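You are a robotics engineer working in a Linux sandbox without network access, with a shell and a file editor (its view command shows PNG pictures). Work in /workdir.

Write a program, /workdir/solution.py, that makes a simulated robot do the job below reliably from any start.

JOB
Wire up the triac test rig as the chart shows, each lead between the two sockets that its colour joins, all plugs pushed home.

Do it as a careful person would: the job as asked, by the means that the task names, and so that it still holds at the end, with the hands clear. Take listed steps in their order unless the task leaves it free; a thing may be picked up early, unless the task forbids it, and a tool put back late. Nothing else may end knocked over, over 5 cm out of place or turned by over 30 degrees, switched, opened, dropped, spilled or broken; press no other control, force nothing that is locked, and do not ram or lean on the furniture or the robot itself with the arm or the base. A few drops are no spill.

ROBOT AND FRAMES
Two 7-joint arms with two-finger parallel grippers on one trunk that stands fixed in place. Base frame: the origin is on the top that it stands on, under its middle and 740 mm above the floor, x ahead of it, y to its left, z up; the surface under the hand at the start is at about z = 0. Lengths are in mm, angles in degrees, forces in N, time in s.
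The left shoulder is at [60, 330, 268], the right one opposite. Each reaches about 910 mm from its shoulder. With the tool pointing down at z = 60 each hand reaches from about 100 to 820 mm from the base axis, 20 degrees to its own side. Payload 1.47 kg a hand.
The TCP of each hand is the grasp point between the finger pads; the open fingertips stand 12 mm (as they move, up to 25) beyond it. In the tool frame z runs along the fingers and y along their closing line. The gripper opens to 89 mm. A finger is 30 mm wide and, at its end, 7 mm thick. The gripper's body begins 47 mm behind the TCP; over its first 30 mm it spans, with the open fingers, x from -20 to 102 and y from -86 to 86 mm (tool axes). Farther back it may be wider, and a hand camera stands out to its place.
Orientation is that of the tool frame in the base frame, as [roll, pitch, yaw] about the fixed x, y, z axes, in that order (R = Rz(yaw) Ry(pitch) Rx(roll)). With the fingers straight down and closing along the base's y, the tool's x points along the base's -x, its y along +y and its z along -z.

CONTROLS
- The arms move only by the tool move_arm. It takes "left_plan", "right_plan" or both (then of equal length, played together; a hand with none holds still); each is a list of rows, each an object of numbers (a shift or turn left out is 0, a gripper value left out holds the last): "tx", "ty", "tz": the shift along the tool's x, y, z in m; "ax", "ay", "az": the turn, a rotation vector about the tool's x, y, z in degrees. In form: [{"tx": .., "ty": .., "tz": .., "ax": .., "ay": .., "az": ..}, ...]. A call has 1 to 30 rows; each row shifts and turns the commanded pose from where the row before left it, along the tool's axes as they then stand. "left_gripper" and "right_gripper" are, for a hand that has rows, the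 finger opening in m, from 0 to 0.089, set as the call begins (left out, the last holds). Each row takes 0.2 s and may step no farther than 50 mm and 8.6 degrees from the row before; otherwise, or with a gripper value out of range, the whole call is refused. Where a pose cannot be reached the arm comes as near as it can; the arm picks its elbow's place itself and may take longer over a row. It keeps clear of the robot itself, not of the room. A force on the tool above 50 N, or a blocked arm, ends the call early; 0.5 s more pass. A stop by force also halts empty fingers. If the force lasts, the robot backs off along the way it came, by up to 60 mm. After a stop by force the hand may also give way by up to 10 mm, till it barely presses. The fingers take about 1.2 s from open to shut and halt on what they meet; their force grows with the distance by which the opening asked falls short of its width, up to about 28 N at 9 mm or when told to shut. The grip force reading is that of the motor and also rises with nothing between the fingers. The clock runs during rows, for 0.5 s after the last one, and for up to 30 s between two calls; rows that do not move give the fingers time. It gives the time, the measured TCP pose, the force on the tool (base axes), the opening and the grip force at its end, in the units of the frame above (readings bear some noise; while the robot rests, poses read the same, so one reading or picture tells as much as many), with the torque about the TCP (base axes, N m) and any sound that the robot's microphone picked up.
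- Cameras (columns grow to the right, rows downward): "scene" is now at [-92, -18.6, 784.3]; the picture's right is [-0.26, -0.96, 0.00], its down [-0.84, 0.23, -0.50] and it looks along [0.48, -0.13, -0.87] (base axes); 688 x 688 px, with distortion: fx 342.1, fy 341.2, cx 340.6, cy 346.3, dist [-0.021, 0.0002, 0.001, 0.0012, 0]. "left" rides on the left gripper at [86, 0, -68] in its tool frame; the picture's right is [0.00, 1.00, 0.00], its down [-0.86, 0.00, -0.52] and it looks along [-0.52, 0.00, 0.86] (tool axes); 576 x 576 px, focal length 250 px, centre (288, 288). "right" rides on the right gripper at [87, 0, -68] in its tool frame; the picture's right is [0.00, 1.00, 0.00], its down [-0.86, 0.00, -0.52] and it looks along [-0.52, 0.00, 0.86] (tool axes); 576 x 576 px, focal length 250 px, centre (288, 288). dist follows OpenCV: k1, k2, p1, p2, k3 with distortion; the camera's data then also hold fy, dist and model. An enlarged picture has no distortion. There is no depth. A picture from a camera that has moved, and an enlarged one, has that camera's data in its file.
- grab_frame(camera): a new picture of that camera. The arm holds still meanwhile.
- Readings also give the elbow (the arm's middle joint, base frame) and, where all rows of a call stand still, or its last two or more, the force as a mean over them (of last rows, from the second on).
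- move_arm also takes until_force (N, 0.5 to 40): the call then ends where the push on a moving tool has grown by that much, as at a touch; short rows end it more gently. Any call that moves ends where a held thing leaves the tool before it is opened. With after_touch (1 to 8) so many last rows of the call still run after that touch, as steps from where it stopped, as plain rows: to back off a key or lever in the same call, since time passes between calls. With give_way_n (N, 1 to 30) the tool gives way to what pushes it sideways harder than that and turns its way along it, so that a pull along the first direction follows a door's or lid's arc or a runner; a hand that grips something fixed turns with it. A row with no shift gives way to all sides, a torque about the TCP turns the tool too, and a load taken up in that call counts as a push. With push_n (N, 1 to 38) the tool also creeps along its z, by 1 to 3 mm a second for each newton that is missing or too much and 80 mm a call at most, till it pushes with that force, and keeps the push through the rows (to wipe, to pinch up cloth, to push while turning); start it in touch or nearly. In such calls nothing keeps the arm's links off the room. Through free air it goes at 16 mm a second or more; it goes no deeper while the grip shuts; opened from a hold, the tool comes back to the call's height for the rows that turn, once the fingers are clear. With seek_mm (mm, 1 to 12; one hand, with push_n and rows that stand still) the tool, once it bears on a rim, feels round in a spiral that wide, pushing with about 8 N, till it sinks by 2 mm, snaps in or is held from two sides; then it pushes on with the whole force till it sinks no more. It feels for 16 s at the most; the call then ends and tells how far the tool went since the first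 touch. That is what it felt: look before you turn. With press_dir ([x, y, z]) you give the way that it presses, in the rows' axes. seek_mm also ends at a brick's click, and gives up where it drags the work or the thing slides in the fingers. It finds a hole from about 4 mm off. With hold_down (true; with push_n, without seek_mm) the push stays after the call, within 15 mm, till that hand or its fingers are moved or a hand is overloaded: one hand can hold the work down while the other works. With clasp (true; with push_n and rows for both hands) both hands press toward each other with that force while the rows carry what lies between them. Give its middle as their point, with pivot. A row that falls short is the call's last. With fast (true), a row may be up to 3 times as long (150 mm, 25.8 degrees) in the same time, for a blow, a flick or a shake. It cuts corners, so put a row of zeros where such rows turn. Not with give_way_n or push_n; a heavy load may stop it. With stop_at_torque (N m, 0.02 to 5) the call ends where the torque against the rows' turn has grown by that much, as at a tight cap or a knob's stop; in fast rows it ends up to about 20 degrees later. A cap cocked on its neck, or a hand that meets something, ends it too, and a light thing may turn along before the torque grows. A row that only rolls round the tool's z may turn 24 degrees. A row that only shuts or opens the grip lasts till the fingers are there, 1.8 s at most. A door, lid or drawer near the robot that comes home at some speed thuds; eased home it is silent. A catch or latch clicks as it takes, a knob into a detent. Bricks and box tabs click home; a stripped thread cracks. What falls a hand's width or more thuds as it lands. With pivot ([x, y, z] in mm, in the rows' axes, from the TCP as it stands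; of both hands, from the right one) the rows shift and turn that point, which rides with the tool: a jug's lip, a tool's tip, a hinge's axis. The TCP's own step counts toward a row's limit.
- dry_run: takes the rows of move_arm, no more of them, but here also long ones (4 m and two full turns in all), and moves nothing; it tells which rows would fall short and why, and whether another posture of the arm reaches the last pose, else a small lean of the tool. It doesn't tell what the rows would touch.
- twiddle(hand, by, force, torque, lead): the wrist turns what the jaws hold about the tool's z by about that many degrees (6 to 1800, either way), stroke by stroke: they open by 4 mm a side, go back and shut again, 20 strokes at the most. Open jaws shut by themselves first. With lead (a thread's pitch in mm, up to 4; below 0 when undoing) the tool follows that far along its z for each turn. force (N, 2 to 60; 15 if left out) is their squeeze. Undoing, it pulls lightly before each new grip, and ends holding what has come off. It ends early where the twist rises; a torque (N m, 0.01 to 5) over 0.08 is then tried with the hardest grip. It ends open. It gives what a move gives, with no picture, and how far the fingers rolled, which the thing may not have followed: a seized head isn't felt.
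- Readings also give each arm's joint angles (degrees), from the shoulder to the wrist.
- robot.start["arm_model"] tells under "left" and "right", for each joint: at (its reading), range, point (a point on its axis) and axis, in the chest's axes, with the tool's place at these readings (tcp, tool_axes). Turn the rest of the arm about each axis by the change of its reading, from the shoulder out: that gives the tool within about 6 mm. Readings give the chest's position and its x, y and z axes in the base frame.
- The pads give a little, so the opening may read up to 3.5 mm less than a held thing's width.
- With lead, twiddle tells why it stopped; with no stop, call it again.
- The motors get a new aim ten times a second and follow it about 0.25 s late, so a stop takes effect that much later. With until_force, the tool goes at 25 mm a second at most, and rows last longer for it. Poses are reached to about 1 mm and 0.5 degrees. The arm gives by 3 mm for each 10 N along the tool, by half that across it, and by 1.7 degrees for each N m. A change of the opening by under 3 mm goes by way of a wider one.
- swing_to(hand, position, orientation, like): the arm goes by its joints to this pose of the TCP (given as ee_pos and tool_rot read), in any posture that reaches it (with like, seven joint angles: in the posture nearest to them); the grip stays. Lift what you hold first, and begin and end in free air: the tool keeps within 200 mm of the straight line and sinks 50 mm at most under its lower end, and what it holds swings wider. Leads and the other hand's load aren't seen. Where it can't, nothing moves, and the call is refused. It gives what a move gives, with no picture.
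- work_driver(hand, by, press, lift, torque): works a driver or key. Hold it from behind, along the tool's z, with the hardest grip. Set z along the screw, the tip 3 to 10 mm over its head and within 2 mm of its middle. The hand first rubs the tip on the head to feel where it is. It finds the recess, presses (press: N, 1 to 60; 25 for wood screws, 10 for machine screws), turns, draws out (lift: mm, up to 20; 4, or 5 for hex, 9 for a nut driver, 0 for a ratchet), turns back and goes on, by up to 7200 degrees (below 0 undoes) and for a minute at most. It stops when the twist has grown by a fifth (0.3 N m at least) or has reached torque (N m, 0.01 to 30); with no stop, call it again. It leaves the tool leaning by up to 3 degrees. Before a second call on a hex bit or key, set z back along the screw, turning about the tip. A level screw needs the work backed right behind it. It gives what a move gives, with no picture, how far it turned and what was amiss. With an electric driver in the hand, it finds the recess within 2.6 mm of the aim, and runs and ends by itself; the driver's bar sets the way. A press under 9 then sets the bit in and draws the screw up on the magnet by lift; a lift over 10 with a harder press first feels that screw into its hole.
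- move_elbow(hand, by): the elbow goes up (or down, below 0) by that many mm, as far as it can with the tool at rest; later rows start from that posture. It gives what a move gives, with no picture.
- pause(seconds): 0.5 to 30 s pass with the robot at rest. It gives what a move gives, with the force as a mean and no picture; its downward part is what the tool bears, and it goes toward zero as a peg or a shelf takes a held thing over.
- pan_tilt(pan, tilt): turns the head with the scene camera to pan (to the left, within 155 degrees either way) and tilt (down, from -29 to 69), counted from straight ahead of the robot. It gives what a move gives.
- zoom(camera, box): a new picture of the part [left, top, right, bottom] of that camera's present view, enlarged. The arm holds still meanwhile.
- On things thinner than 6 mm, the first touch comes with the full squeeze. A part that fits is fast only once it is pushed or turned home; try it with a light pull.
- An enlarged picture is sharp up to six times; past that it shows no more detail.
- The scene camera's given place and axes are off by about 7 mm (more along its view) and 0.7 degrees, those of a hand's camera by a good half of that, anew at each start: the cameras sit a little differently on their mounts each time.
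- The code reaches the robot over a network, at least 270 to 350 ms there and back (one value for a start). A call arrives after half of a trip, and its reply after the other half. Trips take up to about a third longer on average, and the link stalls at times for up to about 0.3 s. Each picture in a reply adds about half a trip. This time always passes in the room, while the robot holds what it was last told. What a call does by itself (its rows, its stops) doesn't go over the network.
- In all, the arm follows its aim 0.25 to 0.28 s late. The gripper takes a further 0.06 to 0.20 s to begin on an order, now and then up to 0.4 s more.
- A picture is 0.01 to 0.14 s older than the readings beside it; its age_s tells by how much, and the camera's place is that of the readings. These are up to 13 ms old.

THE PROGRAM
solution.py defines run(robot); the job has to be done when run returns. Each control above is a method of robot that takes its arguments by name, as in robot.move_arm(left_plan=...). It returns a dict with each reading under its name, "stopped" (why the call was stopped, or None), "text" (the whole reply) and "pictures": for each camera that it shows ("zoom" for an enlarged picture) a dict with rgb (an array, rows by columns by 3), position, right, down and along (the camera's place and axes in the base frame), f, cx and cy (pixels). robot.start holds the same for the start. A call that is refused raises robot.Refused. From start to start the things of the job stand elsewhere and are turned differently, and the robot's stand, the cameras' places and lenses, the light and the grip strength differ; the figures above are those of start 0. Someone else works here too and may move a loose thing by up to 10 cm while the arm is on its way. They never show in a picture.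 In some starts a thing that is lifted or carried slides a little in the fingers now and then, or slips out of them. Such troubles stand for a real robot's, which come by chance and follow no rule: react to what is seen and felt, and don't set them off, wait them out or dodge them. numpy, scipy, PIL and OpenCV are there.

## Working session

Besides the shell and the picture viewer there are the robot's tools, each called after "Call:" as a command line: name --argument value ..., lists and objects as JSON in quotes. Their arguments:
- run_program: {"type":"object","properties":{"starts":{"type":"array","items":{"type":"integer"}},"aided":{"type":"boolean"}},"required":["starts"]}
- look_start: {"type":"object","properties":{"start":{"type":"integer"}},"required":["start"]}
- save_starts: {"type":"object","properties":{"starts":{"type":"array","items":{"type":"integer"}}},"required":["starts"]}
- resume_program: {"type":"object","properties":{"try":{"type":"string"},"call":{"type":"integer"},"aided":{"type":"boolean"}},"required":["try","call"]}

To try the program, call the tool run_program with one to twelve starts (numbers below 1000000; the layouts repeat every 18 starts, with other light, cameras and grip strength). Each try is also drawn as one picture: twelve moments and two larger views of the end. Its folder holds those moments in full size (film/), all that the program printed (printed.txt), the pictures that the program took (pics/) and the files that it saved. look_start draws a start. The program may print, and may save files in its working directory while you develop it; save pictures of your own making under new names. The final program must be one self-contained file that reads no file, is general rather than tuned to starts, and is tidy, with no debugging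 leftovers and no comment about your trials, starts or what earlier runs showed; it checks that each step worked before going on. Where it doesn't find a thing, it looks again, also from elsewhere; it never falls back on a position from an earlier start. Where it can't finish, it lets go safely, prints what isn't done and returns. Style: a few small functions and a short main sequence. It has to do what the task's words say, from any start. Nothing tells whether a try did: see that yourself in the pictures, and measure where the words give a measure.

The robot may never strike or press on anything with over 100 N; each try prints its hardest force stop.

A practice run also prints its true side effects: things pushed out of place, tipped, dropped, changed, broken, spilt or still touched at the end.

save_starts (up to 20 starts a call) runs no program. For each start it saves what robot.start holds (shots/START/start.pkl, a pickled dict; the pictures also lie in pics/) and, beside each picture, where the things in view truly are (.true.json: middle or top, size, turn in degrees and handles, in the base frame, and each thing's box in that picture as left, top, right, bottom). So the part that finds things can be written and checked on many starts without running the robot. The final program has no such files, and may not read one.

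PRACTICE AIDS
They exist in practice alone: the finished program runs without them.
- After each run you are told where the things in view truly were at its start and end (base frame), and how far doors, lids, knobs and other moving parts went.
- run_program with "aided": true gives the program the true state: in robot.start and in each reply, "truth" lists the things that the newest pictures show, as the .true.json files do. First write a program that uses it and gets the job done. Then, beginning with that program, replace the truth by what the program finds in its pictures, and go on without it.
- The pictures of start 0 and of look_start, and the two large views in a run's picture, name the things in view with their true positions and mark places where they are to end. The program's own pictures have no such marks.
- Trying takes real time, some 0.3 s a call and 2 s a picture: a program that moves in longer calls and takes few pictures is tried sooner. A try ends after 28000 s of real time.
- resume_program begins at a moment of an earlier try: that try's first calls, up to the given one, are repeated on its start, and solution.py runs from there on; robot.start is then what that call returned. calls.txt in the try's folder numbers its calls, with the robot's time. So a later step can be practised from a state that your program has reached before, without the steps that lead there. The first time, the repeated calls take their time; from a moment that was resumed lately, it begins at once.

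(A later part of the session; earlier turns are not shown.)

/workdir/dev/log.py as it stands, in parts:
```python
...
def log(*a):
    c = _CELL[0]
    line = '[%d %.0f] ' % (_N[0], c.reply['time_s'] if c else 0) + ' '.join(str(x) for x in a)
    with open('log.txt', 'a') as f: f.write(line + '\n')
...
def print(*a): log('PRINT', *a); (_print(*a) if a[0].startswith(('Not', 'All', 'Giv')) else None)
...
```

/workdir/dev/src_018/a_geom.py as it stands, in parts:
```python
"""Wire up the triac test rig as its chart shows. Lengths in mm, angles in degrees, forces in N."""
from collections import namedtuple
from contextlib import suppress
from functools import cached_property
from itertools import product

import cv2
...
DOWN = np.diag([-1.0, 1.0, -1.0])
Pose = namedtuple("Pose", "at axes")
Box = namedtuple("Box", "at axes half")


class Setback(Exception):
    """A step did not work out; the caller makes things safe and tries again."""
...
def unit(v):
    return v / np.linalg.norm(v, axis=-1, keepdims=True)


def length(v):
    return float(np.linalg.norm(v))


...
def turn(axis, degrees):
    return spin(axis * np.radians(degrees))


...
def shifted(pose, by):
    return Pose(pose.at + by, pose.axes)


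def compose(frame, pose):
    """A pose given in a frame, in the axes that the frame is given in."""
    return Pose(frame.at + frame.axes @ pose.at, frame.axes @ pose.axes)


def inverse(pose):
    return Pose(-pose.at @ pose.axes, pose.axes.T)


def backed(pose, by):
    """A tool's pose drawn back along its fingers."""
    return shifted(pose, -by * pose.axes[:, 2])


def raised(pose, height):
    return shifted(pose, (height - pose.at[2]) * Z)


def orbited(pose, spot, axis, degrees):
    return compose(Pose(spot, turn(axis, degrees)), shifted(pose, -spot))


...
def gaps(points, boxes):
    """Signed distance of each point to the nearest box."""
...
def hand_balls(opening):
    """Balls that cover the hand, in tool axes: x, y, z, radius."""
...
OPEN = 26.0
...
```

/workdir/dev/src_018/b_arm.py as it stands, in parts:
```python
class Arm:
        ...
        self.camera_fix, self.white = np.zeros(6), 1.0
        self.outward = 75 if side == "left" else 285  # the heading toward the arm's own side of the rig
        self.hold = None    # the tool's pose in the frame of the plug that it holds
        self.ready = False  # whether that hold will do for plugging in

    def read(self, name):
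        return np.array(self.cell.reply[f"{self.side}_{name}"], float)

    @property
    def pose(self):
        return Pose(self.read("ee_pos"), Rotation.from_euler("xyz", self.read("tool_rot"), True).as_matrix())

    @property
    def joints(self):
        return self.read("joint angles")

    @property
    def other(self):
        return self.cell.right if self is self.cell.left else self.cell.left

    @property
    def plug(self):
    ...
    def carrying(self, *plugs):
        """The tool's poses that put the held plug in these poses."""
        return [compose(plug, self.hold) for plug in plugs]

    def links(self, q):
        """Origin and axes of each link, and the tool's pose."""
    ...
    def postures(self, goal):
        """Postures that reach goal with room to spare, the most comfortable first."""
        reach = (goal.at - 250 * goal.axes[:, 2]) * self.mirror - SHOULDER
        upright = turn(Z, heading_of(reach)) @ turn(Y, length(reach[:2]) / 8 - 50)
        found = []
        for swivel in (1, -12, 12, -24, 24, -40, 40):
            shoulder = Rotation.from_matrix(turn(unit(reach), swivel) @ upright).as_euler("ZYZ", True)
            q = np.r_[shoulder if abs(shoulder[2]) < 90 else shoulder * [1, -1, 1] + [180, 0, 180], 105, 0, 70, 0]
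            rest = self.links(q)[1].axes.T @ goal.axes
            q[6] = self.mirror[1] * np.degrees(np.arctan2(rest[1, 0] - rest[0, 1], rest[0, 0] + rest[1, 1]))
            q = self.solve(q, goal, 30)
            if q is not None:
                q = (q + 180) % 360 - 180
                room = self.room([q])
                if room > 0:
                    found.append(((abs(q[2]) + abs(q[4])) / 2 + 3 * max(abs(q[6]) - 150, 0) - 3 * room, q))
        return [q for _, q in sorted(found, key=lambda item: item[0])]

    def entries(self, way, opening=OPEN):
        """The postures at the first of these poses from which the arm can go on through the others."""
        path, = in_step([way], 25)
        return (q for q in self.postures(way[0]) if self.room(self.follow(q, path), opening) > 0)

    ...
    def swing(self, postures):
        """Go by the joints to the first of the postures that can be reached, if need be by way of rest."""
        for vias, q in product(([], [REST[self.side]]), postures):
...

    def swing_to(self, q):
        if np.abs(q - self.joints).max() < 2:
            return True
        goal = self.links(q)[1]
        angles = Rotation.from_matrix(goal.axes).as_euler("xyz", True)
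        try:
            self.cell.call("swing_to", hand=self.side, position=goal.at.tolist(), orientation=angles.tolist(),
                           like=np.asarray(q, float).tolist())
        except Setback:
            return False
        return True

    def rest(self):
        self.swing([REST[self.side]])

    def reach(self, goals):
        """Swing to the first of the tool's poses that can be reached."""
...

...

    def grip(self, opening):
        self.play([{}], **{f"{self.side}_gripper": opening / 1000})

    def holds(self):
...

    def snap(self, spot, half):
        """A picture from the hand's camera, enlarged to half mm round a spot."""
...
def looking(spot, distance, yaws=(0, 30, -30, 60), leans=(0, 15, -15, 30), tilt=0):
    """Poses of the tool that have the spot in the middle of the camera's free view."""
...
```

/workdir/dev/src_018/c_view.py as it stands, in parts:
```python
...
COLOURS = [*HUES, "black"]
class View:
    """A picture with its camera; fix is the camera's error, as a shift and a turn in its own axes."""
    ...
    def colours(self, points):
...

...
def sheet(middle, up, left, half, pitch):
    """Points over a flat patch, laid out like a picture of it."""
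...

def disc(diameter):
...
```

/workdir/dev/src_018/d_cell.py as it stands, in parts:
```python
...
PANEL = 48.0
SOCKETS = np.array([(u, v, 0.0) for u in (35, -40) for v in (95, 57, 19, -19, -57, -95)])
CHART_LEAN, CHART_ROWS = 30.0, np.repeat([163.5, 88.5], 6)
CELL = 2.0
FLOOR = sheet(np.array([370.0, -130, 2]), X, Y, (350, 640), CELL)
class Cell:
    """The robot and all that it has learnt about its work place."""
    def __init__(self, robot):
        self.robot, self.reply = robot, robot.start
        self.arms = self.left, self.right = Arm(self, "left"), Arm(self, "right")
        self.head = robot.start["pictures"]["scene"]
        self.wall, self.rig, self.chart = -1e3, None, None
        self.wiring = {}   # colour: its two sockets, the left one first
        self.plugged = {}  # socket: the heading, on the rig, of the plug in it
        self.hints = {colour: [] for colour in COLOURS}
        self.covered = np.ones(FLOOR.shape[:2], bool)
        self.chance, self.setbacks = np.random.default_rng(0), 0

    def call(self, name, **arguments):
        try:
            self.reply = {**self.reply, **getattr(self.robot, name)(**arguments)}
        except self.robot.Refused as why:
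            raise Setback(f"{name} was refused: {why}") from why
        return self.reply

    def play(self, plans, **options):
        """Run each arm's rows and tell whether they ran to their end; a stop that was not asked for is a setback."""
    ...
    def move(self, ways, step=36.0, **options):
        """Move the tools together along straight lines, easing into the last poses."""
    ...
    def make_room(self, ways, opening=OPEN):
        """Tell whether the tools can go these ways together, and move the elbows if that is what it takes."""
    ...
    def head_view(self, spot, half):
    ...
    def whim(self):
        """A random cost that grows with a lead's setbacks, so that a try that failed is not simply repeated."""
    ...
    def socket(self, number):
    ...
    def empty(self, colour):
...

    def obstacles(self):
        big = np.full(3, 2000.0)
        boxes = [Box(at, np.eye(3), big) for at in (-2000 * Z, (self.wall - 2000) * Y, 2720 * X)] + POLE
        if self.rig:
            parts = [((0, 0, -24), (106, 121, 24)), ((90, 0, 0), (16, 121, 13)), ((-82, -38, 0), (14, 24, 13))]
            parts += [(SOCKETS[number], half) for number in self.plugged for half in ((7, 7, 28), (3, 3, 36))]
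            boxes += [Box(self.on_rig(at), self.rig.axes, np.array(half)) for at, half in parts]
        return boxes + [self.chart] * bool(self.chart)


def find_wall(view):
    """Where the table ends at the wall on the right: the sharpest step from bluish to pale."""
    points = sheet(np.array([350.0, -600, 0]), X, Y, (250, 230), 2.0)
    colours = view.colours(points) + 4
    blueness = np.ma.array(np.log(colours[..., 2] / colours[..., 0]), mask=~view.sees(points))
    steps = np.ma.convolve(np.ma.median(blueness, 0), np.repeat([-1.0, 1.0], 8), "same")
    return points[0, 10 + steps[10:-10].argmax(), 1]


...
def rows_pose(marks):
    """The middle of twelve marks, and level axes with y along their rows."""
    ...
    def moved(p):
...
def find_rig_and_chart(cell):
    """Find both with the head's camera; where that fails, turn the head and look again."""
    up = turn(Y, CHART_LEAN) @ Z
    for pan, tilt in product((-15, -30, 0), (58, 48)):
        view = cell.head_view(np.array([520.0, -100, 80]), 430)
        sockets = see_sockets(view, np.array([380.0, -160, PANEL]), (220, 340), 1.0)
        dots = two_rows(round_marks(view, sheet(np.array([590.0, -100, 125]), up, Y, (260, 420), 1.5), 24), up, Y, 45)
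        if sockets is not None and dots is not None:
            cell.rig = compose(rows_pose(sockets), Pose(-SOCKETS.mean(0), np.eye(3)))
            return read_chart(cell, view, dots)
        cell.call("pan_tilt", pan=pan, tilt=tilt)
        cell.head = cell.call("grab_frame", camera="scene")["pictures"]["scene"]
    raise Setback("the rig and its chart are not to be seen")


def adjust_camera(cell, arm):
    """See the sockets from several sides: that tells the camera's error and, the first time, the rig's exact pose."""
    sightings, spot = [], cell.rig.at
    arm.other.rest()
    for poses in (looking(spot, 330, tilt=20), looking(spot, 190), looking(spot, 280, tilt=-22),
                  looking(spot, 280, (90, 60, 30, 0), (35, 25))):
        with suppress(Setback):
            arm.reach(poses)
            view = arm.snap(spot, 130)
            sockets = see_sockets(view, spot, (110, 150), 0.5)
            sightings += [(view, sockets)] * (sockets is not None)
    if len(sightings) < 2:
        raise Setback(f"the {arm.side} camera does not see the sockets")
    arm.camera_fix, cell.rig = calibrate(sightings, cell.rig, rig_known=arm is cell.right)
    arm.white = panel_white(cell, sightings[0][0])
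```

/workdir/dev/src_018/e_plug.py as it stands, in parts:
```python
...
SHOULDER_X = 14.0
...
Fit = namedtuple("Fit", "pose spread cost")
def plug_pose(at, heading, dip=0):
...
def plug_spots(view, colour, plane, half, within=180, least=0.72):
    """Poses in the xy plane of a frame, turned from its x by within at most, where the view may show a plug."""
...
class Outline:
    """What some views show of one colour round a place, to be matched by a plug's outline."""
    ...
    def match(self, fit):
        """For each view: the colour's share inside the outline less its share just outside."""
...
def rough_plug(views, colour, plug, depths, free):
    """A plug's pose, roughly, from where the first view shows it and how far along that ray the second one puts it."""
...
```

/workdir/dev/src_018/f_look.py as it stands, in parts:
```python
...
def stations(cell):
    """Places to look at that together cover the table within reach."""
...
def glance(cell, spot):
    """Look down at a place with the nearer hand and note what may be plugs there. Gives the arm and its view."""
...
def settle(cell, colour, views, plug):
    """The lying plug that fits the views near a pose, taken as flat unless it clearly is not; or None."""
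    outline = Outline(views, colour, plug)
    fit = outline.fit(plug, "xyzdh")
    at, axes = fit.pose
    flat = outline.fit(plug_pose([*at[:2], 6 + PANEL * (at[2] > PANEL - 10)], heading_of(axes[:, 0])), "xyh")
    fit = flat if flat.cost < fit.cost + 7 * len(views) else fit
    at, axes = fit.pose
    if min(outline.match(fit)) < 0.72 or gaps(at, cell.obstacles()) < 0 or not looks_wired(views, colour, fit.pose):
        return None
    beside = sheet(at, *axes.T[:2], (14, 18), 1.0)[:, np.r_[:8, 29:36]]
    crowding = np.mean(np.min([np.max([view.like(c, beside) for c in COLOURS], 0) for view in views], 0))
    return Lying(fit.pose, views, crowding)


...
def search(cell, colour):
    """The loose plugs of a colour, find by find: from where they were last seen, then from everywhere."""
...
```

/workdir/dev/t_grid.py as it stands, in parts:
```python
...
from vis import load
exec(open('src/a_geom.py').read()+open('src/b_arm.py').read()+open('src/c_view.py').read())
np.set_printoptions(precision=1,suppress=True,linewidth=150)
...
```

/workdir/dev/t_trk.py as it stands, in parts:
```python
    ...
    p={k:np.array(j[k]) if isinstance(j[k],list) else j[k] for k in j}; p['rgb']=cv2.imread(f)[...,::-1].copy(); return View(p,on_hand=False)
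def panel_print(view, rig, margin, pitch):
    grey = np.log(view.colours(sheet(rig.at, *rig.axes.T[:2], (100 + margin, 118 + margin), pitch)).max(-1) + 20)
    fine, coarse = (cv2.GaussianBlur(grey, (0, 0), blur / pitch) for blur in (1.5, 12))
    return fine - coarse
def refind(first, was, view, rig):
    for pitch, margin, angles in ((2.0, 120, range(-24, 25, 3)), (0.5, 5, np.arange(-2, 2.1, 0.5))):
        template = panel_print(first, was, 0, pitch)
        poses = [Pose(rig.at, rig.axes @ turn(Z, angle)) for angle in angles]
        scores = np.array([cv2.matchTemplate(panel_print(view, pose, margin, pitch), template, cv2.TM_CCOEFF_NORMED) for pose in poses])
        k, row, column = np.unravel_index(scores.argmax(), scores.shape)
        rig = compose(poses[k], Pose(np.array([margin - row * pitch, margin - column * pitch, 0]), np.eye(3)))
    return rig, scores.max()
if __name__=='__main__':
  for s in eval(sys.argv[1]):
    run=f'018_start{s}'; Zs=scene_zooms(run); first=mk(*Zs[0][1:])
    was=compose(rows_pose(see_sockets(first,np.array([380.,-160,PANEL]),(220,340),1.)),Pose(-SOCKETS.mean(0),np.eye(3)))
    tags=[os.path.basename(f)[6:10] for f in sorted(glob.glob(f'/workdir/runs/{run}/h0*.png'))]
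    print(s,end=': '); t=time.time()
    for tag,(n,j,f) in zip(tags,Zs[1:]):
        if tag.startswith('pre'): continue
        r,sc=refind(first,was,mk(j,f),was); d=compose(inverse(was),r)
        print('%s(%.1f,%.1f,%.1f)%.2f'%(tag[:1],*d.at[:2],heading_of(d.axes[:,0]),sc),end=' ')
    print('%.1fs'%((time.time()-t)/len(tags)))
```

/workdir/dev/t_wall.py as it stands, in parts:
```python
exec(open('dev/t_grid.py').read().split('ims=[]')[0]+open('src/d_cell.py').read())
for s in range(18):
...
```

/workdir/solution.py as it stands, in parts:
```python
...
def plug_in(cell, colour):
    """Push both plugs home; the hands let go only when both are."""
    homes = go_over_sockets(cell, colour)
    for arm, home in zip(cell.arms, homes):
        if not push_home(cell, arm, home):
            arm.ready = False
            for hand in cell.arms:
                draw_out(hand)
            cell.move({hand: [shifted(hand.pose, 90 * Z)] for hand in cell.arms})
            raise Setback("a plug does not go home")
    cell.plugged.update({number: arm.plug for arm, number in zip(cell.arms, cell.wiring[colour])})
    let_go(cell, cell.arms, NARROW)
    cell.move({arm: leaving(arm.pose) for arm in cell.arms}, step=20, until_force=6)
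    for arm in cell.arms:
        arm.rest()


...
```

```bash
cd /workdir; python - <<'EOF'
import re
def sub(f, a, b, n=1):
    s=open(f).read(); assert s.count(a)>=1, (f, a); open(f,'w').write(s.replace(a,b,n))

# ---- arm
sub('src/b_arm.py', '''    def swing_to(self, q):
        if np.abs(q - self.joints).max() < 2:
            return True
        goal = self.links(q)[1]
        angles = Rotation.from_matrix(goal.axes).as_euler("xyz", True)
        try:
            self.cell.call("swing_to", hand=self.side, position=goal.at.tolist(), orientation=angles.tolist(),
                           like=np.asarray(q, float).tolist())
        except Setback:
            return False
        return True
''', '''    def swing_to(self, q):
        return np.abs(q - self.joints).max() < 2 or self.take_posture(self.links(q)[1], q)

    def take_posture(self, goal, q):
        angles = Rotation.from_matrix(goal.axes).as_euler("xyz", True)
        with suppress(Setback):
            return not self.cell.call("swing_to", hand=self.side, position=goal.at.tolist(),
                                      orientation=angles.tolist(), like=q.tolist())["stopped"]
        return False

    def relax(self):
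        """After a push or a pull: let later moves start from where the tool is, not from where it was aiming."""
        self.take_posture(self.pose, self.joints)
''')
sub('src/b_arm.py', '''    def grip(self, opening):''', '''    def press(self, rows, force, **options):
        self.play([{}] * rows, push_n=force, press_dir=(-Z @ self.pose.axes).tolist(), **options)
        self.relax()

    def grip(self, opening):''')
sub('src/b_arm.py', '''    @property
    def joints(self):''', '''    @property
    def height(self):
        return self.read("ee_pos")[2]

    @property
    def joints(self):''')

# ---- cell
sub('src/d_cell.py', '''        self.wiring = {}   # colour: its two sockets, the left one first
        self.plugged = {}  # socket: the heading, on the rig, of the plug in it
''', '''        self.landmark = None  # the head's first view of the rig, and the rig's pose as that view has it
        self.drift = Pose(np.zeros(3), np.eye(3))  # how the rig has moved since, in its own axes
        self.wiring = {}   # colour: its two sockets, the left one first
        self.plugged = {}  # socket: the pose, on the rig, of the plug in it
        self.heard = ""
''')
sub('src/d_cell.py', '''            raise Setback(f"{name} was refused: {why}") from why
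''', '''            raise Setback(f"{name} was refused: {why}") from why
        self.heard += "".join(line for line in self.reply["text"].splitlines() if "heard" in line)
''')
sub('src/d_cell.py', '''    def obstacles(self):''', '''    def unfinished(self, colour):
        """The lead's sockets that have no plug, or one that stands too high."""
        return [n for n in self.wiring[colour] if n not in self.plugged or self.plugged[n].at[2] > SHOULDER_X + PROUD]

    def obstacles(self):''')
sub('src/d_cell.py', '''CHART_LEAN, CHART_ROWS''', '''PROUD = 2.2  # a plug that stands so much too high in its socket is not home
CHART_LEAN, CHART_ROWS''')
sub('src/d_cell.py', '''            cell.rig = compose(rows_pose(sockets), Pose(-SOCKETS.mean(0), np.eye(3)))
''', '''            cell.rig = compose(rows_pose(sockets), Pose(-SOCKETS.mean(0), np.eye(3)))
            cell.landmark, cell.drift = (view, cell.rig), Pose(np.zeros(3), np.eye(3))
''')
sub('src/d_cell.py', '''def adjust_camera(cell, arm):''', '''def panel_print(view, rig, margin, pitch):
    """The dark marks on the rig's panel and a margin round it, as seen from straight above."""
    grey = np.log(view.colours(sheet(rig.at, *rig.axes.T[:2], (100 + margin, 118 + margin), pitch)).max(-1) + 20)
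    fine, coarse = (cv2.GaussianBlur(grey, (0, 0), blur / pitch) for blur in (1.5, 12))
    return fine - coarse


def track_rig(cell):
    """Match the panel against the head's first view of it and update the rig's pose; tells whether it has moved."""
    view, (first, start) = cell.head_view(cell.rig.at, 260), cell.landmark
    rig = before = compose(start, cell.drift)
    for pitch, margin, angles in ((2.0, 120, range(-30, 31, 3)), (0.5, 5, np.arange(-2, 2.1, 0.5))):
        poses = [Pose(rig.at, rig.axes @ turn(Z, angle)) for angle in angles]
        marks = panel_print(first, start, 0, pitch)
        scores = np.array([cv2.matchTemplate(panel_print(view, pose, margin, pitch), marks, cv2.TM_CCOEFF_NORMED)
                           for pose in poses])
        k, row, column = np.unravel_index(scores.argmax(), scores.shape)
        rig = shifted(poses[k], poses[k].axes @ [margin - row * pitch, margin - column * pitch, 0])
    step = compose(inverse(before), rig)
    if scores.max() < 0.35 or max(length(compose(step, Pose(at, np.eye(3))).at - at) for at in SOCKETS) < 2:
        return False
    cell.rig, cell.drift = compose(cell.rig, step), compose(cell.drift, step)
    return True


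def adjust_camera(cell, arm):''')

# ---- look
sub('src/f_look.py', '''    fit = flat if flat.cost < fit.cost + 7 * len(views) else fit
''', '''    sunk = at[2] - 10 * abs(axes[2, 0]) < 4.5
    fit = flat if sunk or flat.cost < fit.cost + 7 * len(views) else fit
''')
EOF
cat > src/g_pick.py <<'EOF'


# ---------------------------------------------------------------- picking a lead up

Pick = namedtuple("Pick", "plug hold opening posture")
LUMP = 18.0
CLEAR, HIGH_UP = 385.0, 530.0  # tool heights at which a lead's free end clears the table, and all that stands on it
# Ways to take a lying plug, each with its cost.
SKEWS = {0: 0, 20: 20, -20: 20, 35: 40, -35: 40}
LEANS = {0: 0, 25: 4, -20: 6, 45: 10, 58: 14}
SHIFTS = {0: 0, -9: 8, 8: 8, -18: 24}
OPENINGS = {OPEN: 0, 19.0: 12}


def steep_hold(skew, lean, flip, shift, lift):
    """The tool's pose in a lying plug's frame, leaning toward the cable, with the pads lift above the plug's bed."""
    axes = turn(Z, skew) @ turn(Y, -lean) @ turn(Z, 180 + flip) @ DOWN
    tips = np.array([shift, 0, lift - 6 + 15 * abs(np.sin(np.radians(lean)))])
    return Pose(tips - 25.5 * axes[:, 2], axes)


def lumps_but(cell, plug):
    """A function that tells how far points are from what covers the table, leaving out cables and this plug."""
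    covered = cell.covered & (gaps(FLOOR, [Box(plug.at * [1, 1, 0], plug.axes, np.array([22, 10, 30]))]) > 0)
    lumps = cv2.morphologyEx(covered.astype(np.uint8), cv2.MORPH_OPEN, disc(5))
    distances = cv2.distanceTransform(1 - lumps, cv2.DIST_L2, 5) * CELL

    def gap(points):
        level = ndimage.map_coordinates(distances, ((FLOOR[0, 0] - points)[:, :2] / CELL).T, order=1)
        return np.hypot(level, np.maximum(points[:, 2] - LUMP, 0))

    return gap


def hand_room(tool, opening, gap):
    """The hand's least distance from something; gap tells the distance of points from that."""
    balls = hand_balls(opening)
    return (gap(tool.at + balls[:, :3] @ tool.axes.T) - balls[:, 3]).min()


def grasps(cell, plug):
    """For each way to turn the hand, the best hold on a plug, with its cost. Touching loose things costs much."""
    fixed, lumps = partial(gaps, boxes=cell.obstacles()), lumps_but(cell, plug.pose)
    for skew, lean, flip in product(SKEWS, LEANS, (0, 180)):
        choices = []
        for shift, opening in product(SHIFTS, OPENINGS):
            hold = steep_hold(skew, lean, flip, shift, 4.5 if plug.crowding > 0.02 else 2.0)
            tool, wide = compose(plug.pose, hold), opening + 0.4 * abs(skew) * (1 + abs(shift) / 20)
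            if hand_room(tool, wide, fixed) > 0:
                overlap = max(-hand_room(tool, wide, lumps), 0)
                cost = SHIFTS[shift] + OPENINGS[opening] + 100 * bool(overlap) + 20 * overlap + cell.whim()
                choices.append((cost + SKEWS[skew] + LEANS[lean] + 30 * plug.crowding, Pick(plug, hold, wide, None)))
        yield from sorted(choices, key=first_item)[:1]


def hoisting(tool):
    """Straight up till the lead hangs free, then higher and toward the middle."""
    inward = (MEETING - tool.at) * [0.3, 0.3, 0]
    return [raised(tool, max(CLEAR, tool.at[2])), raised(shifted(tool, inward), HIGH_UP)]


def plan_pick(arm, picks):
    """The first of the picks that this arm can reach and hoist, with the posture to start from; or None."""
    for pick in picks:
        grasp = compose(pick.plug.pose, pick.hold)
        way = [shifted(backed(grasp, 90), 70 * Z), backed(grasp, 90), grasp, *hoisting(grasp)]
        for q in arm.entries(way, pick.opening):
            return pick._replace(posture=q)
    return None


def take(cell, arm, colour, pick):
    """Check from close by that the plug still lies there, and grip it."""
    arm.grip(pick.opening)
    arm.swing([pick.posture])
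    arm.move(backed(compose(pick.plug.pose, pick.hold), 90))
    plug = settle(cell, colour, pick.plug.views + [arm.snap(pick.plug.pose.at, 50)], pick.plug.pose)
    if not plug:
        raise Setback("the plug is no longer where it was seen")
    grasp = compose(plug.pose, pick.hold)
    arm.move(backed(grasp, 22))
    if not arm.move(grasp, until_force=5):
        arm.move(backed(arm.pose, 1.5))
    if length(arm.pose.at - grasp.at) > 7:
        raise Setback("the fingers met something on their way to the plug")
    arm.grip(0)
    if not arm.holds():
        raise Setback("the fingers closed on nothing")
    arm.hold, arm.ready = pick.hold, False


def pick_up(cell, colour):
    """Find the lead and take it by one of its plugs."""
    track_rig(cell)
    for plugs in filter(None, search(cell, colour)):
        choices = sorted((choice for plug in plugs for choice in grasps(cell, plug)), key=first_item)
        for worst, arm in product((100, 180), cell.arms[::1 if plugs[0].pose.at[1] > -200 else -1]):
            arm.other.rest()
            pick = plan_pick(arm, [pick for cost, pick in choices if cost < worst][:40])
            if pick:
                return take(cell, arm, colour, pick)
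    raise Setback("no plug is to be seen that a hand can take")


def let_go(cell, arms, opening):
    cell.play({arm: [{}] for arm in arms}, **{f"{arm.side}_gripper": opening / 1000 for arm in arms})
    for arm in arms:
        arm.hold, arm.ready = None, False


def hoist(cell, arm):
    """Lift the lead clear of everything; if it is caught somewhere, put it back."""
    start = arm.pose
    if not arm.move(*hoisting(start), until_force=20):
        if arm.holds() and start.at[2] < PANEL:
            arm.move(raised(start, min(arm.height, CLEAR)), shifted(start, 8 * Z), until_force=6)
            let_go(cell, [arm], OPEN)
        raise Setback("the lead is caught or has slipped")
EOF
cat > src/h_catch.py <<'EOF'


# ---------------------------------------------------------------- passing the lead from hand to hand

# A plug that lies on the table cannot be held so that it can be plugged in; one that hangs from the other hand can.
UPRIGHT_AXES = turn(Y, -53) @ turn(Z, 180) @ DOWN
UPRIGHT = Pose(np.array([8.0, 0, 4]) - UPRIGHT_AXES @ [15, 0, 25.5], UPRIGHT_AXES)
WIDE = 36.0
MEETING = np.array([400.0, -15, 225])  # where the lead's free plug is to hang


def dip_of(arm, lean):
    """How steeply the held plug points down when the tool leans back from it by an angle."""
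    return np.degrees(np.arcsin(arm.hold.axes[0, 2])) + lean


def on_own_side(arm, spot, out, up, lean):
    """The held plug's pose, out from a spot toward the arm's side and up, pointing that way; the tool leans out."""
    return plug_pose(spot + turn(Z, arm.outward) @ [out, 0, up], arm.outward, dip_of(arm, lean))


def hanger(arm):
    """The held plug's pose in which the other plug hangs at the meeting place."""
    at, axes = on_own_side(arm, MEETING, 58, 294, 6)
    return Pose(at + 52 * axes[2, 0] * Z, axes)


def free_end(arm):
    """Where the other plug of the lead hangs."""
    at, axes = arm.plug
    return at - 58 * unit(axes[:, 0] * [1, 1, 0]) - (294 + 52 * axes[2, 0]) * Z


def hang(cell, arm):
    """Bring the lead to hang at the meeting place; after a setback, turned some other way."""
    if (np.abs(free_end(arm) - MEETING) < [60, 60, 12]).all() and not cell.setbacks:
        return
    arm.other.rest()
    if arm.height < CLEAR:
        hoist(cell, arm)
    angles = sorted((0, 30, -30, 60, -60), key=lambda angle: abs(angle) / 10 + cell.whim())
    arm.reach(arm.carrying(*[orbited(hanger(arm), MEETING, Z, angle) for angle in angles]))


def facing(spot, heading, back):
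    """The tool's pose, some way back from holding a plug that hangs at a spot."""
    return backed(compose(plug_pose(spot, heading, 90), UPRIGHT), back)


def look_from(cell, arm, spot, headings, back, half):
    for heading in headings:
        goal = facing(spot, arm.outward + heading, back)
        if cell.make_room({arm: [goal]}, WIDE):
            arm.move(goal)
            return arm.snap(spot, half)
    raise Setback("the hand cannot get round the hanging plug")


def fit_hanging(views, colour, plug, rolls=(0,)):
    """The pose of the hanging plug that fits the views near a first guess."""
    outline = Outline(views, colour, plug, 5)
    fits = [outline.fit(Pose(plug.at, plug.axes @ turn(X, roll)), "xyzrdh") for roll in rolls]
    fit = min(fits, key=lambda fit: fit.cost)
    shares = outline.match(fit)
    if shares[-1] < 0.55 or sorted(shares)[1] < 0.68:
        raise Setback("the plug is not seen to hang still")
    return fit.pose


def see_hanging(cell, arm, colour, spot):
    """The pose of the plug that hangs near a spot, and the three views that tell it."""
    arm.reach([facing(spot, arm.outward, 160)])
    views = [arm.snap(spot, 115), look_from(cell, arm, spot, (32, 22, 14), 150, 115)]
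    hints = plug_spots(views[0], colour, plug_pose(spot, arm.outward, 90), 100, 72, 0.45)[:6]
    plugs = [rough_plug(views, colour, hint, range(-90, 90, 3), "xyzdh") for hint in hints]
    merits = [(min(Outline(views, colour, plug).match(Fit(plug, 0, 0))) - length(plug.at - spot) / 400, plug)
              for plug in plugs if (np.abs(plug.at - spot) < [110, 110, 75]).all()]
    merit, plug = max(merits, key=first_item, default=(0, None))
    if merit < 0.25:
        raise Setback("no plug is seen hanging")
    views.append(look_from(cell, arm, plug.at, (-32, -22, -14), 90, 50))
    return fit_hanging(views, colour, plug, (0, 30, -30)), views


def awkwardness(arm, plug):
    """How ill a side of the hanging plug suits the hand: by the way it faces, and by the cable's nearness."""
    cable = Box(plug.at - plug.axes[:, 0] * [10, 10, 0] + 150 * Z, np.eye(3), np.array([2, 2, 90]))
    room = hand_room(compose(plug, UPRIGHT), WIDE, partial(gaps, boxes=[cable]))
    toward = plug.axes[:, 2] @ turn(Z, arm.outward) @ X
    return 3 * max(14 - room, 0) + 20 * (1 - toward) if room > -2 and toward > 0.3 else np.inf


def closing_in(arm, plug):
    grasp = compose(plug, UPRIGHT)
    return [facing(plug.at, arm.outward, 100), backed(grasp, 80), grasp]


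def recentred(pose, plug, angle, part=1.0):
    """Where a pose gets to when the lead is turned about its hanging plug and that is brought to the meeting place."""
    return pose if angle is None else shifted(orbited(pose, plug.at, Z, angle * part), (MEETING - plug.at) * part)


def plan_catch(cell, arm, plug, angles):
    """By which of the angles the other hand has to turn the lead (None: leave it), and the side to take then."""
    holder, choices = arm.other, []
    for angle, roll in product(angles, range(0, 360, 90)):
        side = recentred(Pose(plug.at, plug.axes @ turn(X, roll)), plug, angle)
        choices.append((awkwardness(arm, side) + (0 if angle is None else 20 + abs(angle) / 10), angle, side))
    for cost, angle, side in sorted(choices, key=first_item):
        turning = [recentred(holder.pose, plug, angle, part) for part in (0.5, 1, 1)]
        if cost < np.inf and cell.make_room({holder: turning, arm: closing_in(arm, side)}, WIDE):
            return angle, side
    raise Setback("the plug hangs turned out of the hand's reach")


def close_on(cell, arm, colour, plug):
    """With the fingers round the plug: see how it hangs between them now, and grip it."""
    view = arm.snap(plug.at, 30)
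    view.on_hand = False
    outline = Outline([view], colour, plug, 6)
    fit = outline.fit(plug, "xyz")
    along, across, nearer = (fit.pose.at - plug.at) @ plug.axes
    pushed = -nearer - 2.2 if nearer < -6.2 else 0.0
    if outline.match(fit)[0] < 0.6 or max(abs(along), abs(across)) > 8 or pushed > 16:
        raise Setback("the plug is not between the fingers")
    arm.move(shifted(arm.pose, plug.axes @ [along + 0.45 * pushed, across, 0]))
    arm.grip(0)
    arm.hold = shifted(UPRIGHT, np.array([0.45, 0, 1]) * pushed)
    arm.ready = arm.holds() and 10.5 < arm.read("opening") < 13 and pushed < 9
    if not arm.ready:
        if arm.other.ready:
            let_go(cell, [arm], WIDE)
        raise Setback("the plug does not sit square in the fingers")


def catch(cell, arm, colour):
    """Take the plug that hangs from the other hand, square on two of its sides."""
    holder = arm.other
    hang(cell, holder)
    arm.grip(WIDE)
    plug, views = see_hanging(cell, arm, colour, free_end(holder))
    angle, side = plan_catch(cell, arm, plug, [None, *range(-90, 91, 30)])
    if angle is not None:
        arm.move(facing(MEETING, arm.outward, 160))
        holder.move(*[recentred(holder.pose, plug, angle, part) for part in (0.5, 1)])
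        plug, views = see_hanging(cell, arm, colour, MEETING)
        _, side = plan_catch(cell, arm, plug, [None])
    arm.move(*closing_in(arm, side)[:2])
    plug = fit_hanging(views + [arm.snap(side.at, 45)], colour, side)
    grasp = compose(plug, UPRIGHT)
    arm.move(backed(grasp, 25), grasp, step=20)
    close_on(cell, arm, colour, plug)


def hand_over(cell, arm):
    """With both plugs held: let this arm's plug down while the other goes up, and leave it hanging."""
    other = arm.other
    for out, lean in product((0, 25), (30, 16, 45)):
        level = max(np.cos(np.radians(dip_of(arm, lean))), 0)
        stops = (130, 150), (10 + 70 * level, 25 + 45 * level + out)
        ways = {arm: arm.carrying(*[on_own_side(arm, MEETING, aside + out, up, lean) for aside, up in stops]),
                other: other.carrying(on_own_side(other, MEETING, 70, 130, 15), hanger(other))}
        if cell.make_room(ways):
            cell.move(ways, step=25)
            let_go(cell, [arm], WIDE)
            return arm.move(backed(arm.pose, 90), step=20)
    let_go(cell, [min(cell.arms, key=lambda hand: hand.height)], WIDE)
    raise Setback("the hands find no way to change places")


def lay_down(cell, arm):
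    """Lay the lead that the arm holds on the table, to the left of the rig."""
    hang(cell, arm)
    for aside, lean in product((190, 230), (6, 25)):
        places = [(400, 500), (400, 300), (250, 45)]
        way = arm.carrying(*[on_own_side(arm, np.array([x, cell.rig.at[1] + aside, 0]), 0, z, lean) for x, z in places])
        if cell.make_room({arm: way}):
            return arm.move(*way, until_force=8)
    raise Setback("the hand finds no way down to the table")
EOF
cat > src/h_plug.py <<'EOF'


# ---------------------------------------------------------------- plugging in

SLANTS = (10, 0, 20, -10, 30, -20)
NARROW = 24.0
ABOVE = 245.0  # a tool height that is clear of the loops of the leads that are plugged in


def in_socket(number, heading):
    """The pose, on the rig, of a plug that is home."""
    return plug_pose(SOCKETS[number] + SHOULDER_X * Z, heading, 90)


def hand_heading(arm, slant):
    """The heading from a plug toward the hand that holds it: to the arm's own side, turned to the front by slant."""
    return (90 + slant) * -arm.mirror[1]


def rise(cell, arms):
    """Take hands straight up, slowly. One that a cable holds back dips, steps aside and tries again."""
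    starts = {arm: arm.pose for arm in arms}
    if cell.move({arm: [raised(arm.pose, ABOVE)] for arm in arms}, step=2.5, until_force=3):
        return
    for arm in arms:
        for force, aside in zip((3, 3, 3, 4, 6, 10, 20), cycle((0, 90, -90))):
            if arm.move(raised(arm.pose, ABOVE), step=2.5, until_force=force):
                break
            arm.move(raised(arm.pose, max(starts[arm].at[2], arm.height - 15)), step=8)
            arm.move(shifted(arm.pose, turn(Z, arm.outward + aside) @ [25, 0, 0]), step=3, until_force=force)


def spread(cell, colour, toward):
    """Hold the plugs high over their sockets and well apart, with the lead bent between them."""
    middle = SOCKETS[cell.wiring[colour]].mean(0)
    for slant, half in product((-22, -12, 0, 15), (105, 85)):
        plugs = [plug_pose(middle + [0, -half * arm.mirror[1], 215], hand_heading(arm, slant * toward), 90)
                 for arm in cell.arms]
        ways = {arm: arm.carrying(compose(cell.rig, plug)) for arm, plug in zip(cell.arms, plugs)}
        if cell.make_room(ways):
            return cell.move(ways, step=25)
    raise Setback("the hands find no way to the rig")


def seats(cell, arm, number, toward):
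    """The poses of a plug in a socket that leave the arm's hand room, the best first."""
    slants = sorted(SLANTS, key=lambda slant: 3 * SLANTS.index(slant) + cell.whim())
    plugs = [compose(cell.rig, in_socket(number, hand_heading(arm, slant * toward))) for slant in slants]
    fixed = partial(gaps, boxes=cell.obstacles())
    return [plug for plug in plugs if hand_room(*arm.carrying(plug), NARROW, fixed) > 0.5][:3]


def lowering(cell, seat, bow):
    """A plug's way to just over its socket. Its tail leans to the back at first, so that the slack falls there."""
    back, left, _ = cell.rig.axes.T
    return [shifted(orbited(seat, seat.at, left, bow * part), up * Z + bow / 5 * part * back)
            for part, up in ((1, 160), (1, 115), (0.3, 60), (0, 26))]


def plan_lowering(cell, colour):
    """Spread the lead over the rig; gives each plug's seat and each tool's way down to it."""
    toward = 1 if (SOCKETS[cell.wiring[colour], 0] > 0).all() else -1
    spread(cell, colour, toward)
    track_rig(cell)
    choices = [seats(cell, arm, number, toward) for arm, number in zip(cell.arms, cell.wiring[colour])]
    for bow, *pair in product((50, 30, 0) if toward > 0 else (0,), *choices):
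        ways = {arm: arm.carrying(*lowering(cell, seat, bow), seat) for arm, seat in zip(cell.arms, pair)}
        if cell.make_room({arm: way + [raised(way[-1], ABOVE)] for arm, way in ways.items()}, NARROW):
            return pair, {arm: way[:-1] for arm, way in ways.items()}
    raise Setback("the hands find no way to the sockets")


def feel_for_socket(arm, seat):
    """Lower the pin into the socket, feeling round where it meets the panel; tells whether it has gone in."""
    for off in (0, 6, -6):
        aim = shifted(seat, off * seat.axes[:, 2])
        arm.move(*arm.carrying(shifted(aim, 21 * Z)))
        arm.move(*arm.carrying(shifted(aim, -2 * Z)), step=4, until_force=3)
        if arm.plug.at[2] > seat.at[2] + 12:
            arm.press(2, 9, seek_mm=8)
        if arm.plug.at[2] < seat.at[2] + 12 or not arm.holds():
            return arm.holds()
        arm.move(shifted(arm.pose, 7 * Z))
    return False


def push_home(cell, arm, seat):
    """Push a plug into its socket till it snaps; if it sticks, once more with the fingers higher up on it."""
    cell.heard = ""
    if not feel_for_socket(arm, seat):
        return False
    for attempt in range(4):
        if attempt == 2:
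            arm.grip(NARROW - 4)
            arm.move(shifted(arm.pose, 6 * Z))
            arm.grip(0)
            arm.hold = shifted(arm.hold, -6 * X)
        if not arm.holds():
            return False
        arm.press(8, 22, give_way_n=2)
        if "snap" in cell.heard:
            return True
    return False


def draw_out(cell, arms):
    for arm in arms:
        arm.move(shifted(arm.pose, 26 * Z), step=4, give_way_n=2, until_force=30)
        arm.relax()
    rise(cell, arms)


def plug_in(cell, colour):
    """Push both plugs home; the hands let go only when both are."""
    pair, ways = plan_lowering(cell, colour)
    try:
        if not cell.move(ways, step=10, until_force=6):
            raise Setback("the hands meet something on their way down")
        for arm, seat in zip(cell.arms, pair):
            arm.ready = push_home(cell, arm, seat)
            if not arm.ready:
                raise Setback("a plug does not go home")
    except Setback:
        draw_out(cell, [arm for arm in cell.arms if arm.holds()])
        raise
    cell.plugged.update({n: compose(inverse(cell.rig), seat) for n, seat in zip(cell.wiring[colour], pair)})
    let_go(cell, cell.arms, NARROW)
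    rise(cell, cell.arms)


# ---------------------------------------------------------------- checking and mending

def views_of_rig(cell):
    """Slanting views of the rig from its front left and its front right."""
    views, spot = [], cell.rig.at + 15 * Z
    for arm, yaws in zip(cell.arms, ((-30, -15, 0), (30, 15, 0))):
        with suppress(Setback):
            arm.reach(looking(spot, 310, yaws, (-35, -25, -15)))
            views.append(arm.snap(spot, 120))
            arm.rest()
    return views


def check_plugs(cell):
    """See which plugs are still in their sockets, and how high they stand."""
    for arm in cell.arms:
        arm.rest()
    track_rig(cell)
    views, heights = views_of_rig(cell), {}
    if len(views) < 2:
        raise Setback("the plugs cannot be looked at")
    for colour, number in [(c, n) for c in COLOURS for n in cell.wiring[c] if n in cell.plugged]:
        plug = compose(cell.rig, raised(cell.plugged[number], SHOULDER_X))
        outline = Outline(views, colour, plug)
        fit = outline.fit(outline.fit(plug, "z", 1.0).pose, "xyzr")
        if max(outline.match(fit)) > 0.55 and length((fit.pose.at - plug.at)[:2]) < 6:
            heights[number] = fit.pose.at[2] - plug.at[2]
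    usual = np.clip(np.median([0, *heights.values()]), -1.5, 1.5)
    cell.plugged = {n: raised(cell.plugged[n], SHOULDER_X + height - usual) for n, height in heights.items()}


def grip_standing(cell, arm, number):
    """Come down on a plug that stands in its socket, and grip it."""
    grasp = compose(compose(cell.rig, cell.plugged[number]), UPRIGHT)
    arm.other.rest()
    arm.grip(NARROW)
    arm.swing(list(arm.entries([raised(grasp, ABOVE + 20), shifted(grasp, 5 * Z)], NARROW)))
    arm.move(grasp, step=4, until_force=5)
    if length(arm.pose.at - grasp.at) > 8:
        raise Setback("the fingers met something on their way to the plug")
    arm.grip(0)
    if not arm.holds():
        raise Setback("the fingers closed on nothing")


def mend(cell, colour):
    """Push home a plug that stands too high; but if the lead's other end has come out, draw it out to begin anew."""
    wanted = cell.wiring[colour] if cell.empty(colour) else cell.unfinished(colour)
    arm, number = next((a, n) for a, n in zip(cell.arms, cell.wiring[colour]) if n in wanted and n in cell.plugged)
    grip_standing(cell, arm, number)
    if cell.empty(colour):
        del cell.plugged[number]
        arm.hold, arm.ready = UPRIGHT, False
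        return draw_out(cell, [arm])
    arm.press(8, 22, give_way_n=2)
    cell.plugged[number] = raised(cell.plugged[number], SHOULDER_X)
    let_go(cell, [arm], NARROW)
    return rise(cell, [arm])
EOF
cat > src/i_main.py <<'EOF'


# ---------------------------------------------------------------- the job

TROUBLES = Setback, ValueError, ArithmeticError, cv2.error
TRIES, TURNS = 7, 3  # setbacks before a lead is laid aside; times that a lead is taken in hand


def survey(cell):
    """Learn where the wall, the rig, the chart and the leads are, and adjust the hands' cameras."""
    first = cell.robot.start["pictures"]["right"]
    cell.wall = find_wall(View(first)) + 10
    let_go(cell, cell.arms, OPEN)
    for _ in range(3):
        rest(cell)
        find_rig_and_chart(cell)
        adjust_camera(cell, cell.left)
        for spot in stations(cell)[3:6]:
            glance(cell, spot)
        adjust_camera(cell, cell.right)
        cell.wall = find_wall(View(first, cell.right.camera_fix)) + 4
        glance(cell, stations(cell)[0])
        if not track_rig(cell):
            return


def advance(cell, colour):
    """Take the step that is next for a lead, going by how its ends are held."""
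    holding = sorted((arm for arm in cell.arms if arm.hold), key=lambda arm: -arm.height)
    unready = [arm for arm in holding if not arm.ready]
    if not all(arm.holds() for arm in holding):
        raise Setback("a plug has slipped out of the fingers")
    if len(holding) == 1:
        catch(cell, holding[0].other, colour)
    elif unready:
        hand_over(cell, unready[0])
    elif holding:
        plug_in(cell, colour)
    elif len(cell.empty(colour)) == 2:
        pick_up(cell, colour)
    else:
        mend(cell, colour)


def withdraw(cell, arm):
    """Open a hand and take it away from the table, the rig or the hanging lead."""
    with suppress(Setback):
        let_go(cell, [arm], NARROW if arm.height < 150 else WIDE)
        if arm.height < 150:
            rise(cell, [arm])
        elif length(arm.pose.at - MEETING) < 130:
            arm.move(backed(arm.pose, 90), step=20)


def put_aside(cell):
    """Leave both hands empty, with the lead on the table."""
    for arm in sorted(cell.arms, key=lambda arm: arm.height):
        if arm.hold and not arm.other.hold:
            with suppress(Setback):
                lay_down(cell, arm)
        withdraw(cell, arm)


def wire_lead(cell, colour):
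    """Work on a lead till it is plugged in, and tell whether it is."""
    for cell.setbacks in range(TRIES):
        try:
            while cell.unfinished(colour):
                advance(cell, colour)
            return True
        except TROUBLES as why:
            print(f"The {colour} lead: {why}.")
            for arm in cell.arms:
                if not (arm.hold and arm.holds()):
                    withdraw(cell, arm)
    put_aside(cell)
    return False


def lead_order(cell):
    """By the right-hand socket, the back row first: so the fewest cables are in the hands' way."""
    return sorted(cell.wiring, key=lambda colour: cell.wiring[colour][1])


def wire_all(cell):
    """Wire lead after lead, checking all plugs after each; a lead that had to be laid aside waits for the others."""
    turns, failures = Counter(), Counter()
    while todo := [colour for colour in lead_order(cell) if cell.unfinished(colour) and turns[colour] < TURNS]:
        colour = min(todo, key=failures.__getitem__)
        turns[colour] += 1
        failures[colour] += not wire_lead(cell, colour)
        with suppress(*TROUBLES):
            check_plugs(cell)


def run(robot):
    cell = Cell(robot)
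    try:
        survey(cell)
        wire_all(cell)
        rest(cell)
    except TROUBLES as why:
        print(f"Giving up: {why}.")
    undone = [colour for colour in COLOURS if not cell.wiring or cell.unfinished(colour)]
    print(f"Not done: the {', '.join(undone)} lead." if undone else "All leads are plugged in.")
EOF
python - <<'EOF'
def sub(f, a, b, n=1):
    s=open(f).read(); assert s.count(a)>=1, (f, a); open(f,'w').write(s.replace(a,b,n))
sub('/workdir/src/a_geom.py','''from collections import namedtuple
from contextlib import suppress
from functools import cached_property
from itertools import product
''','''from collections import Counter, namedtuple
from contextlib import suppress
from functools import cached_property, partial
from itertools import cycle, product
from operator import itemgetter
''')
sub('/workdir/src/a_geom.py','''Box = namedtuple("Box", "at axes half")
''','''Box = namedtuple("Box", "at axes half")
first_item = itemgetter(0)
''')
sub('/workdir/src/h_plug.py','''    for arm in cell.arms:
        arm.rest()
    track_rig(cell)''','''    rest(cell)
    track_rig(cell)''')
sub('/workdir/src/d_cell.py','''def find_wall(view):''','''def rest(cell):
    for arm in cell.arms:
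        arm.rest()


def find_wall(view):''')
sub('/workdir/src/b_arm.py','sorted(found, key=lambda item: item[0])','sorted(found, key=first_item)')
EOF
```

```text
(no output)
```

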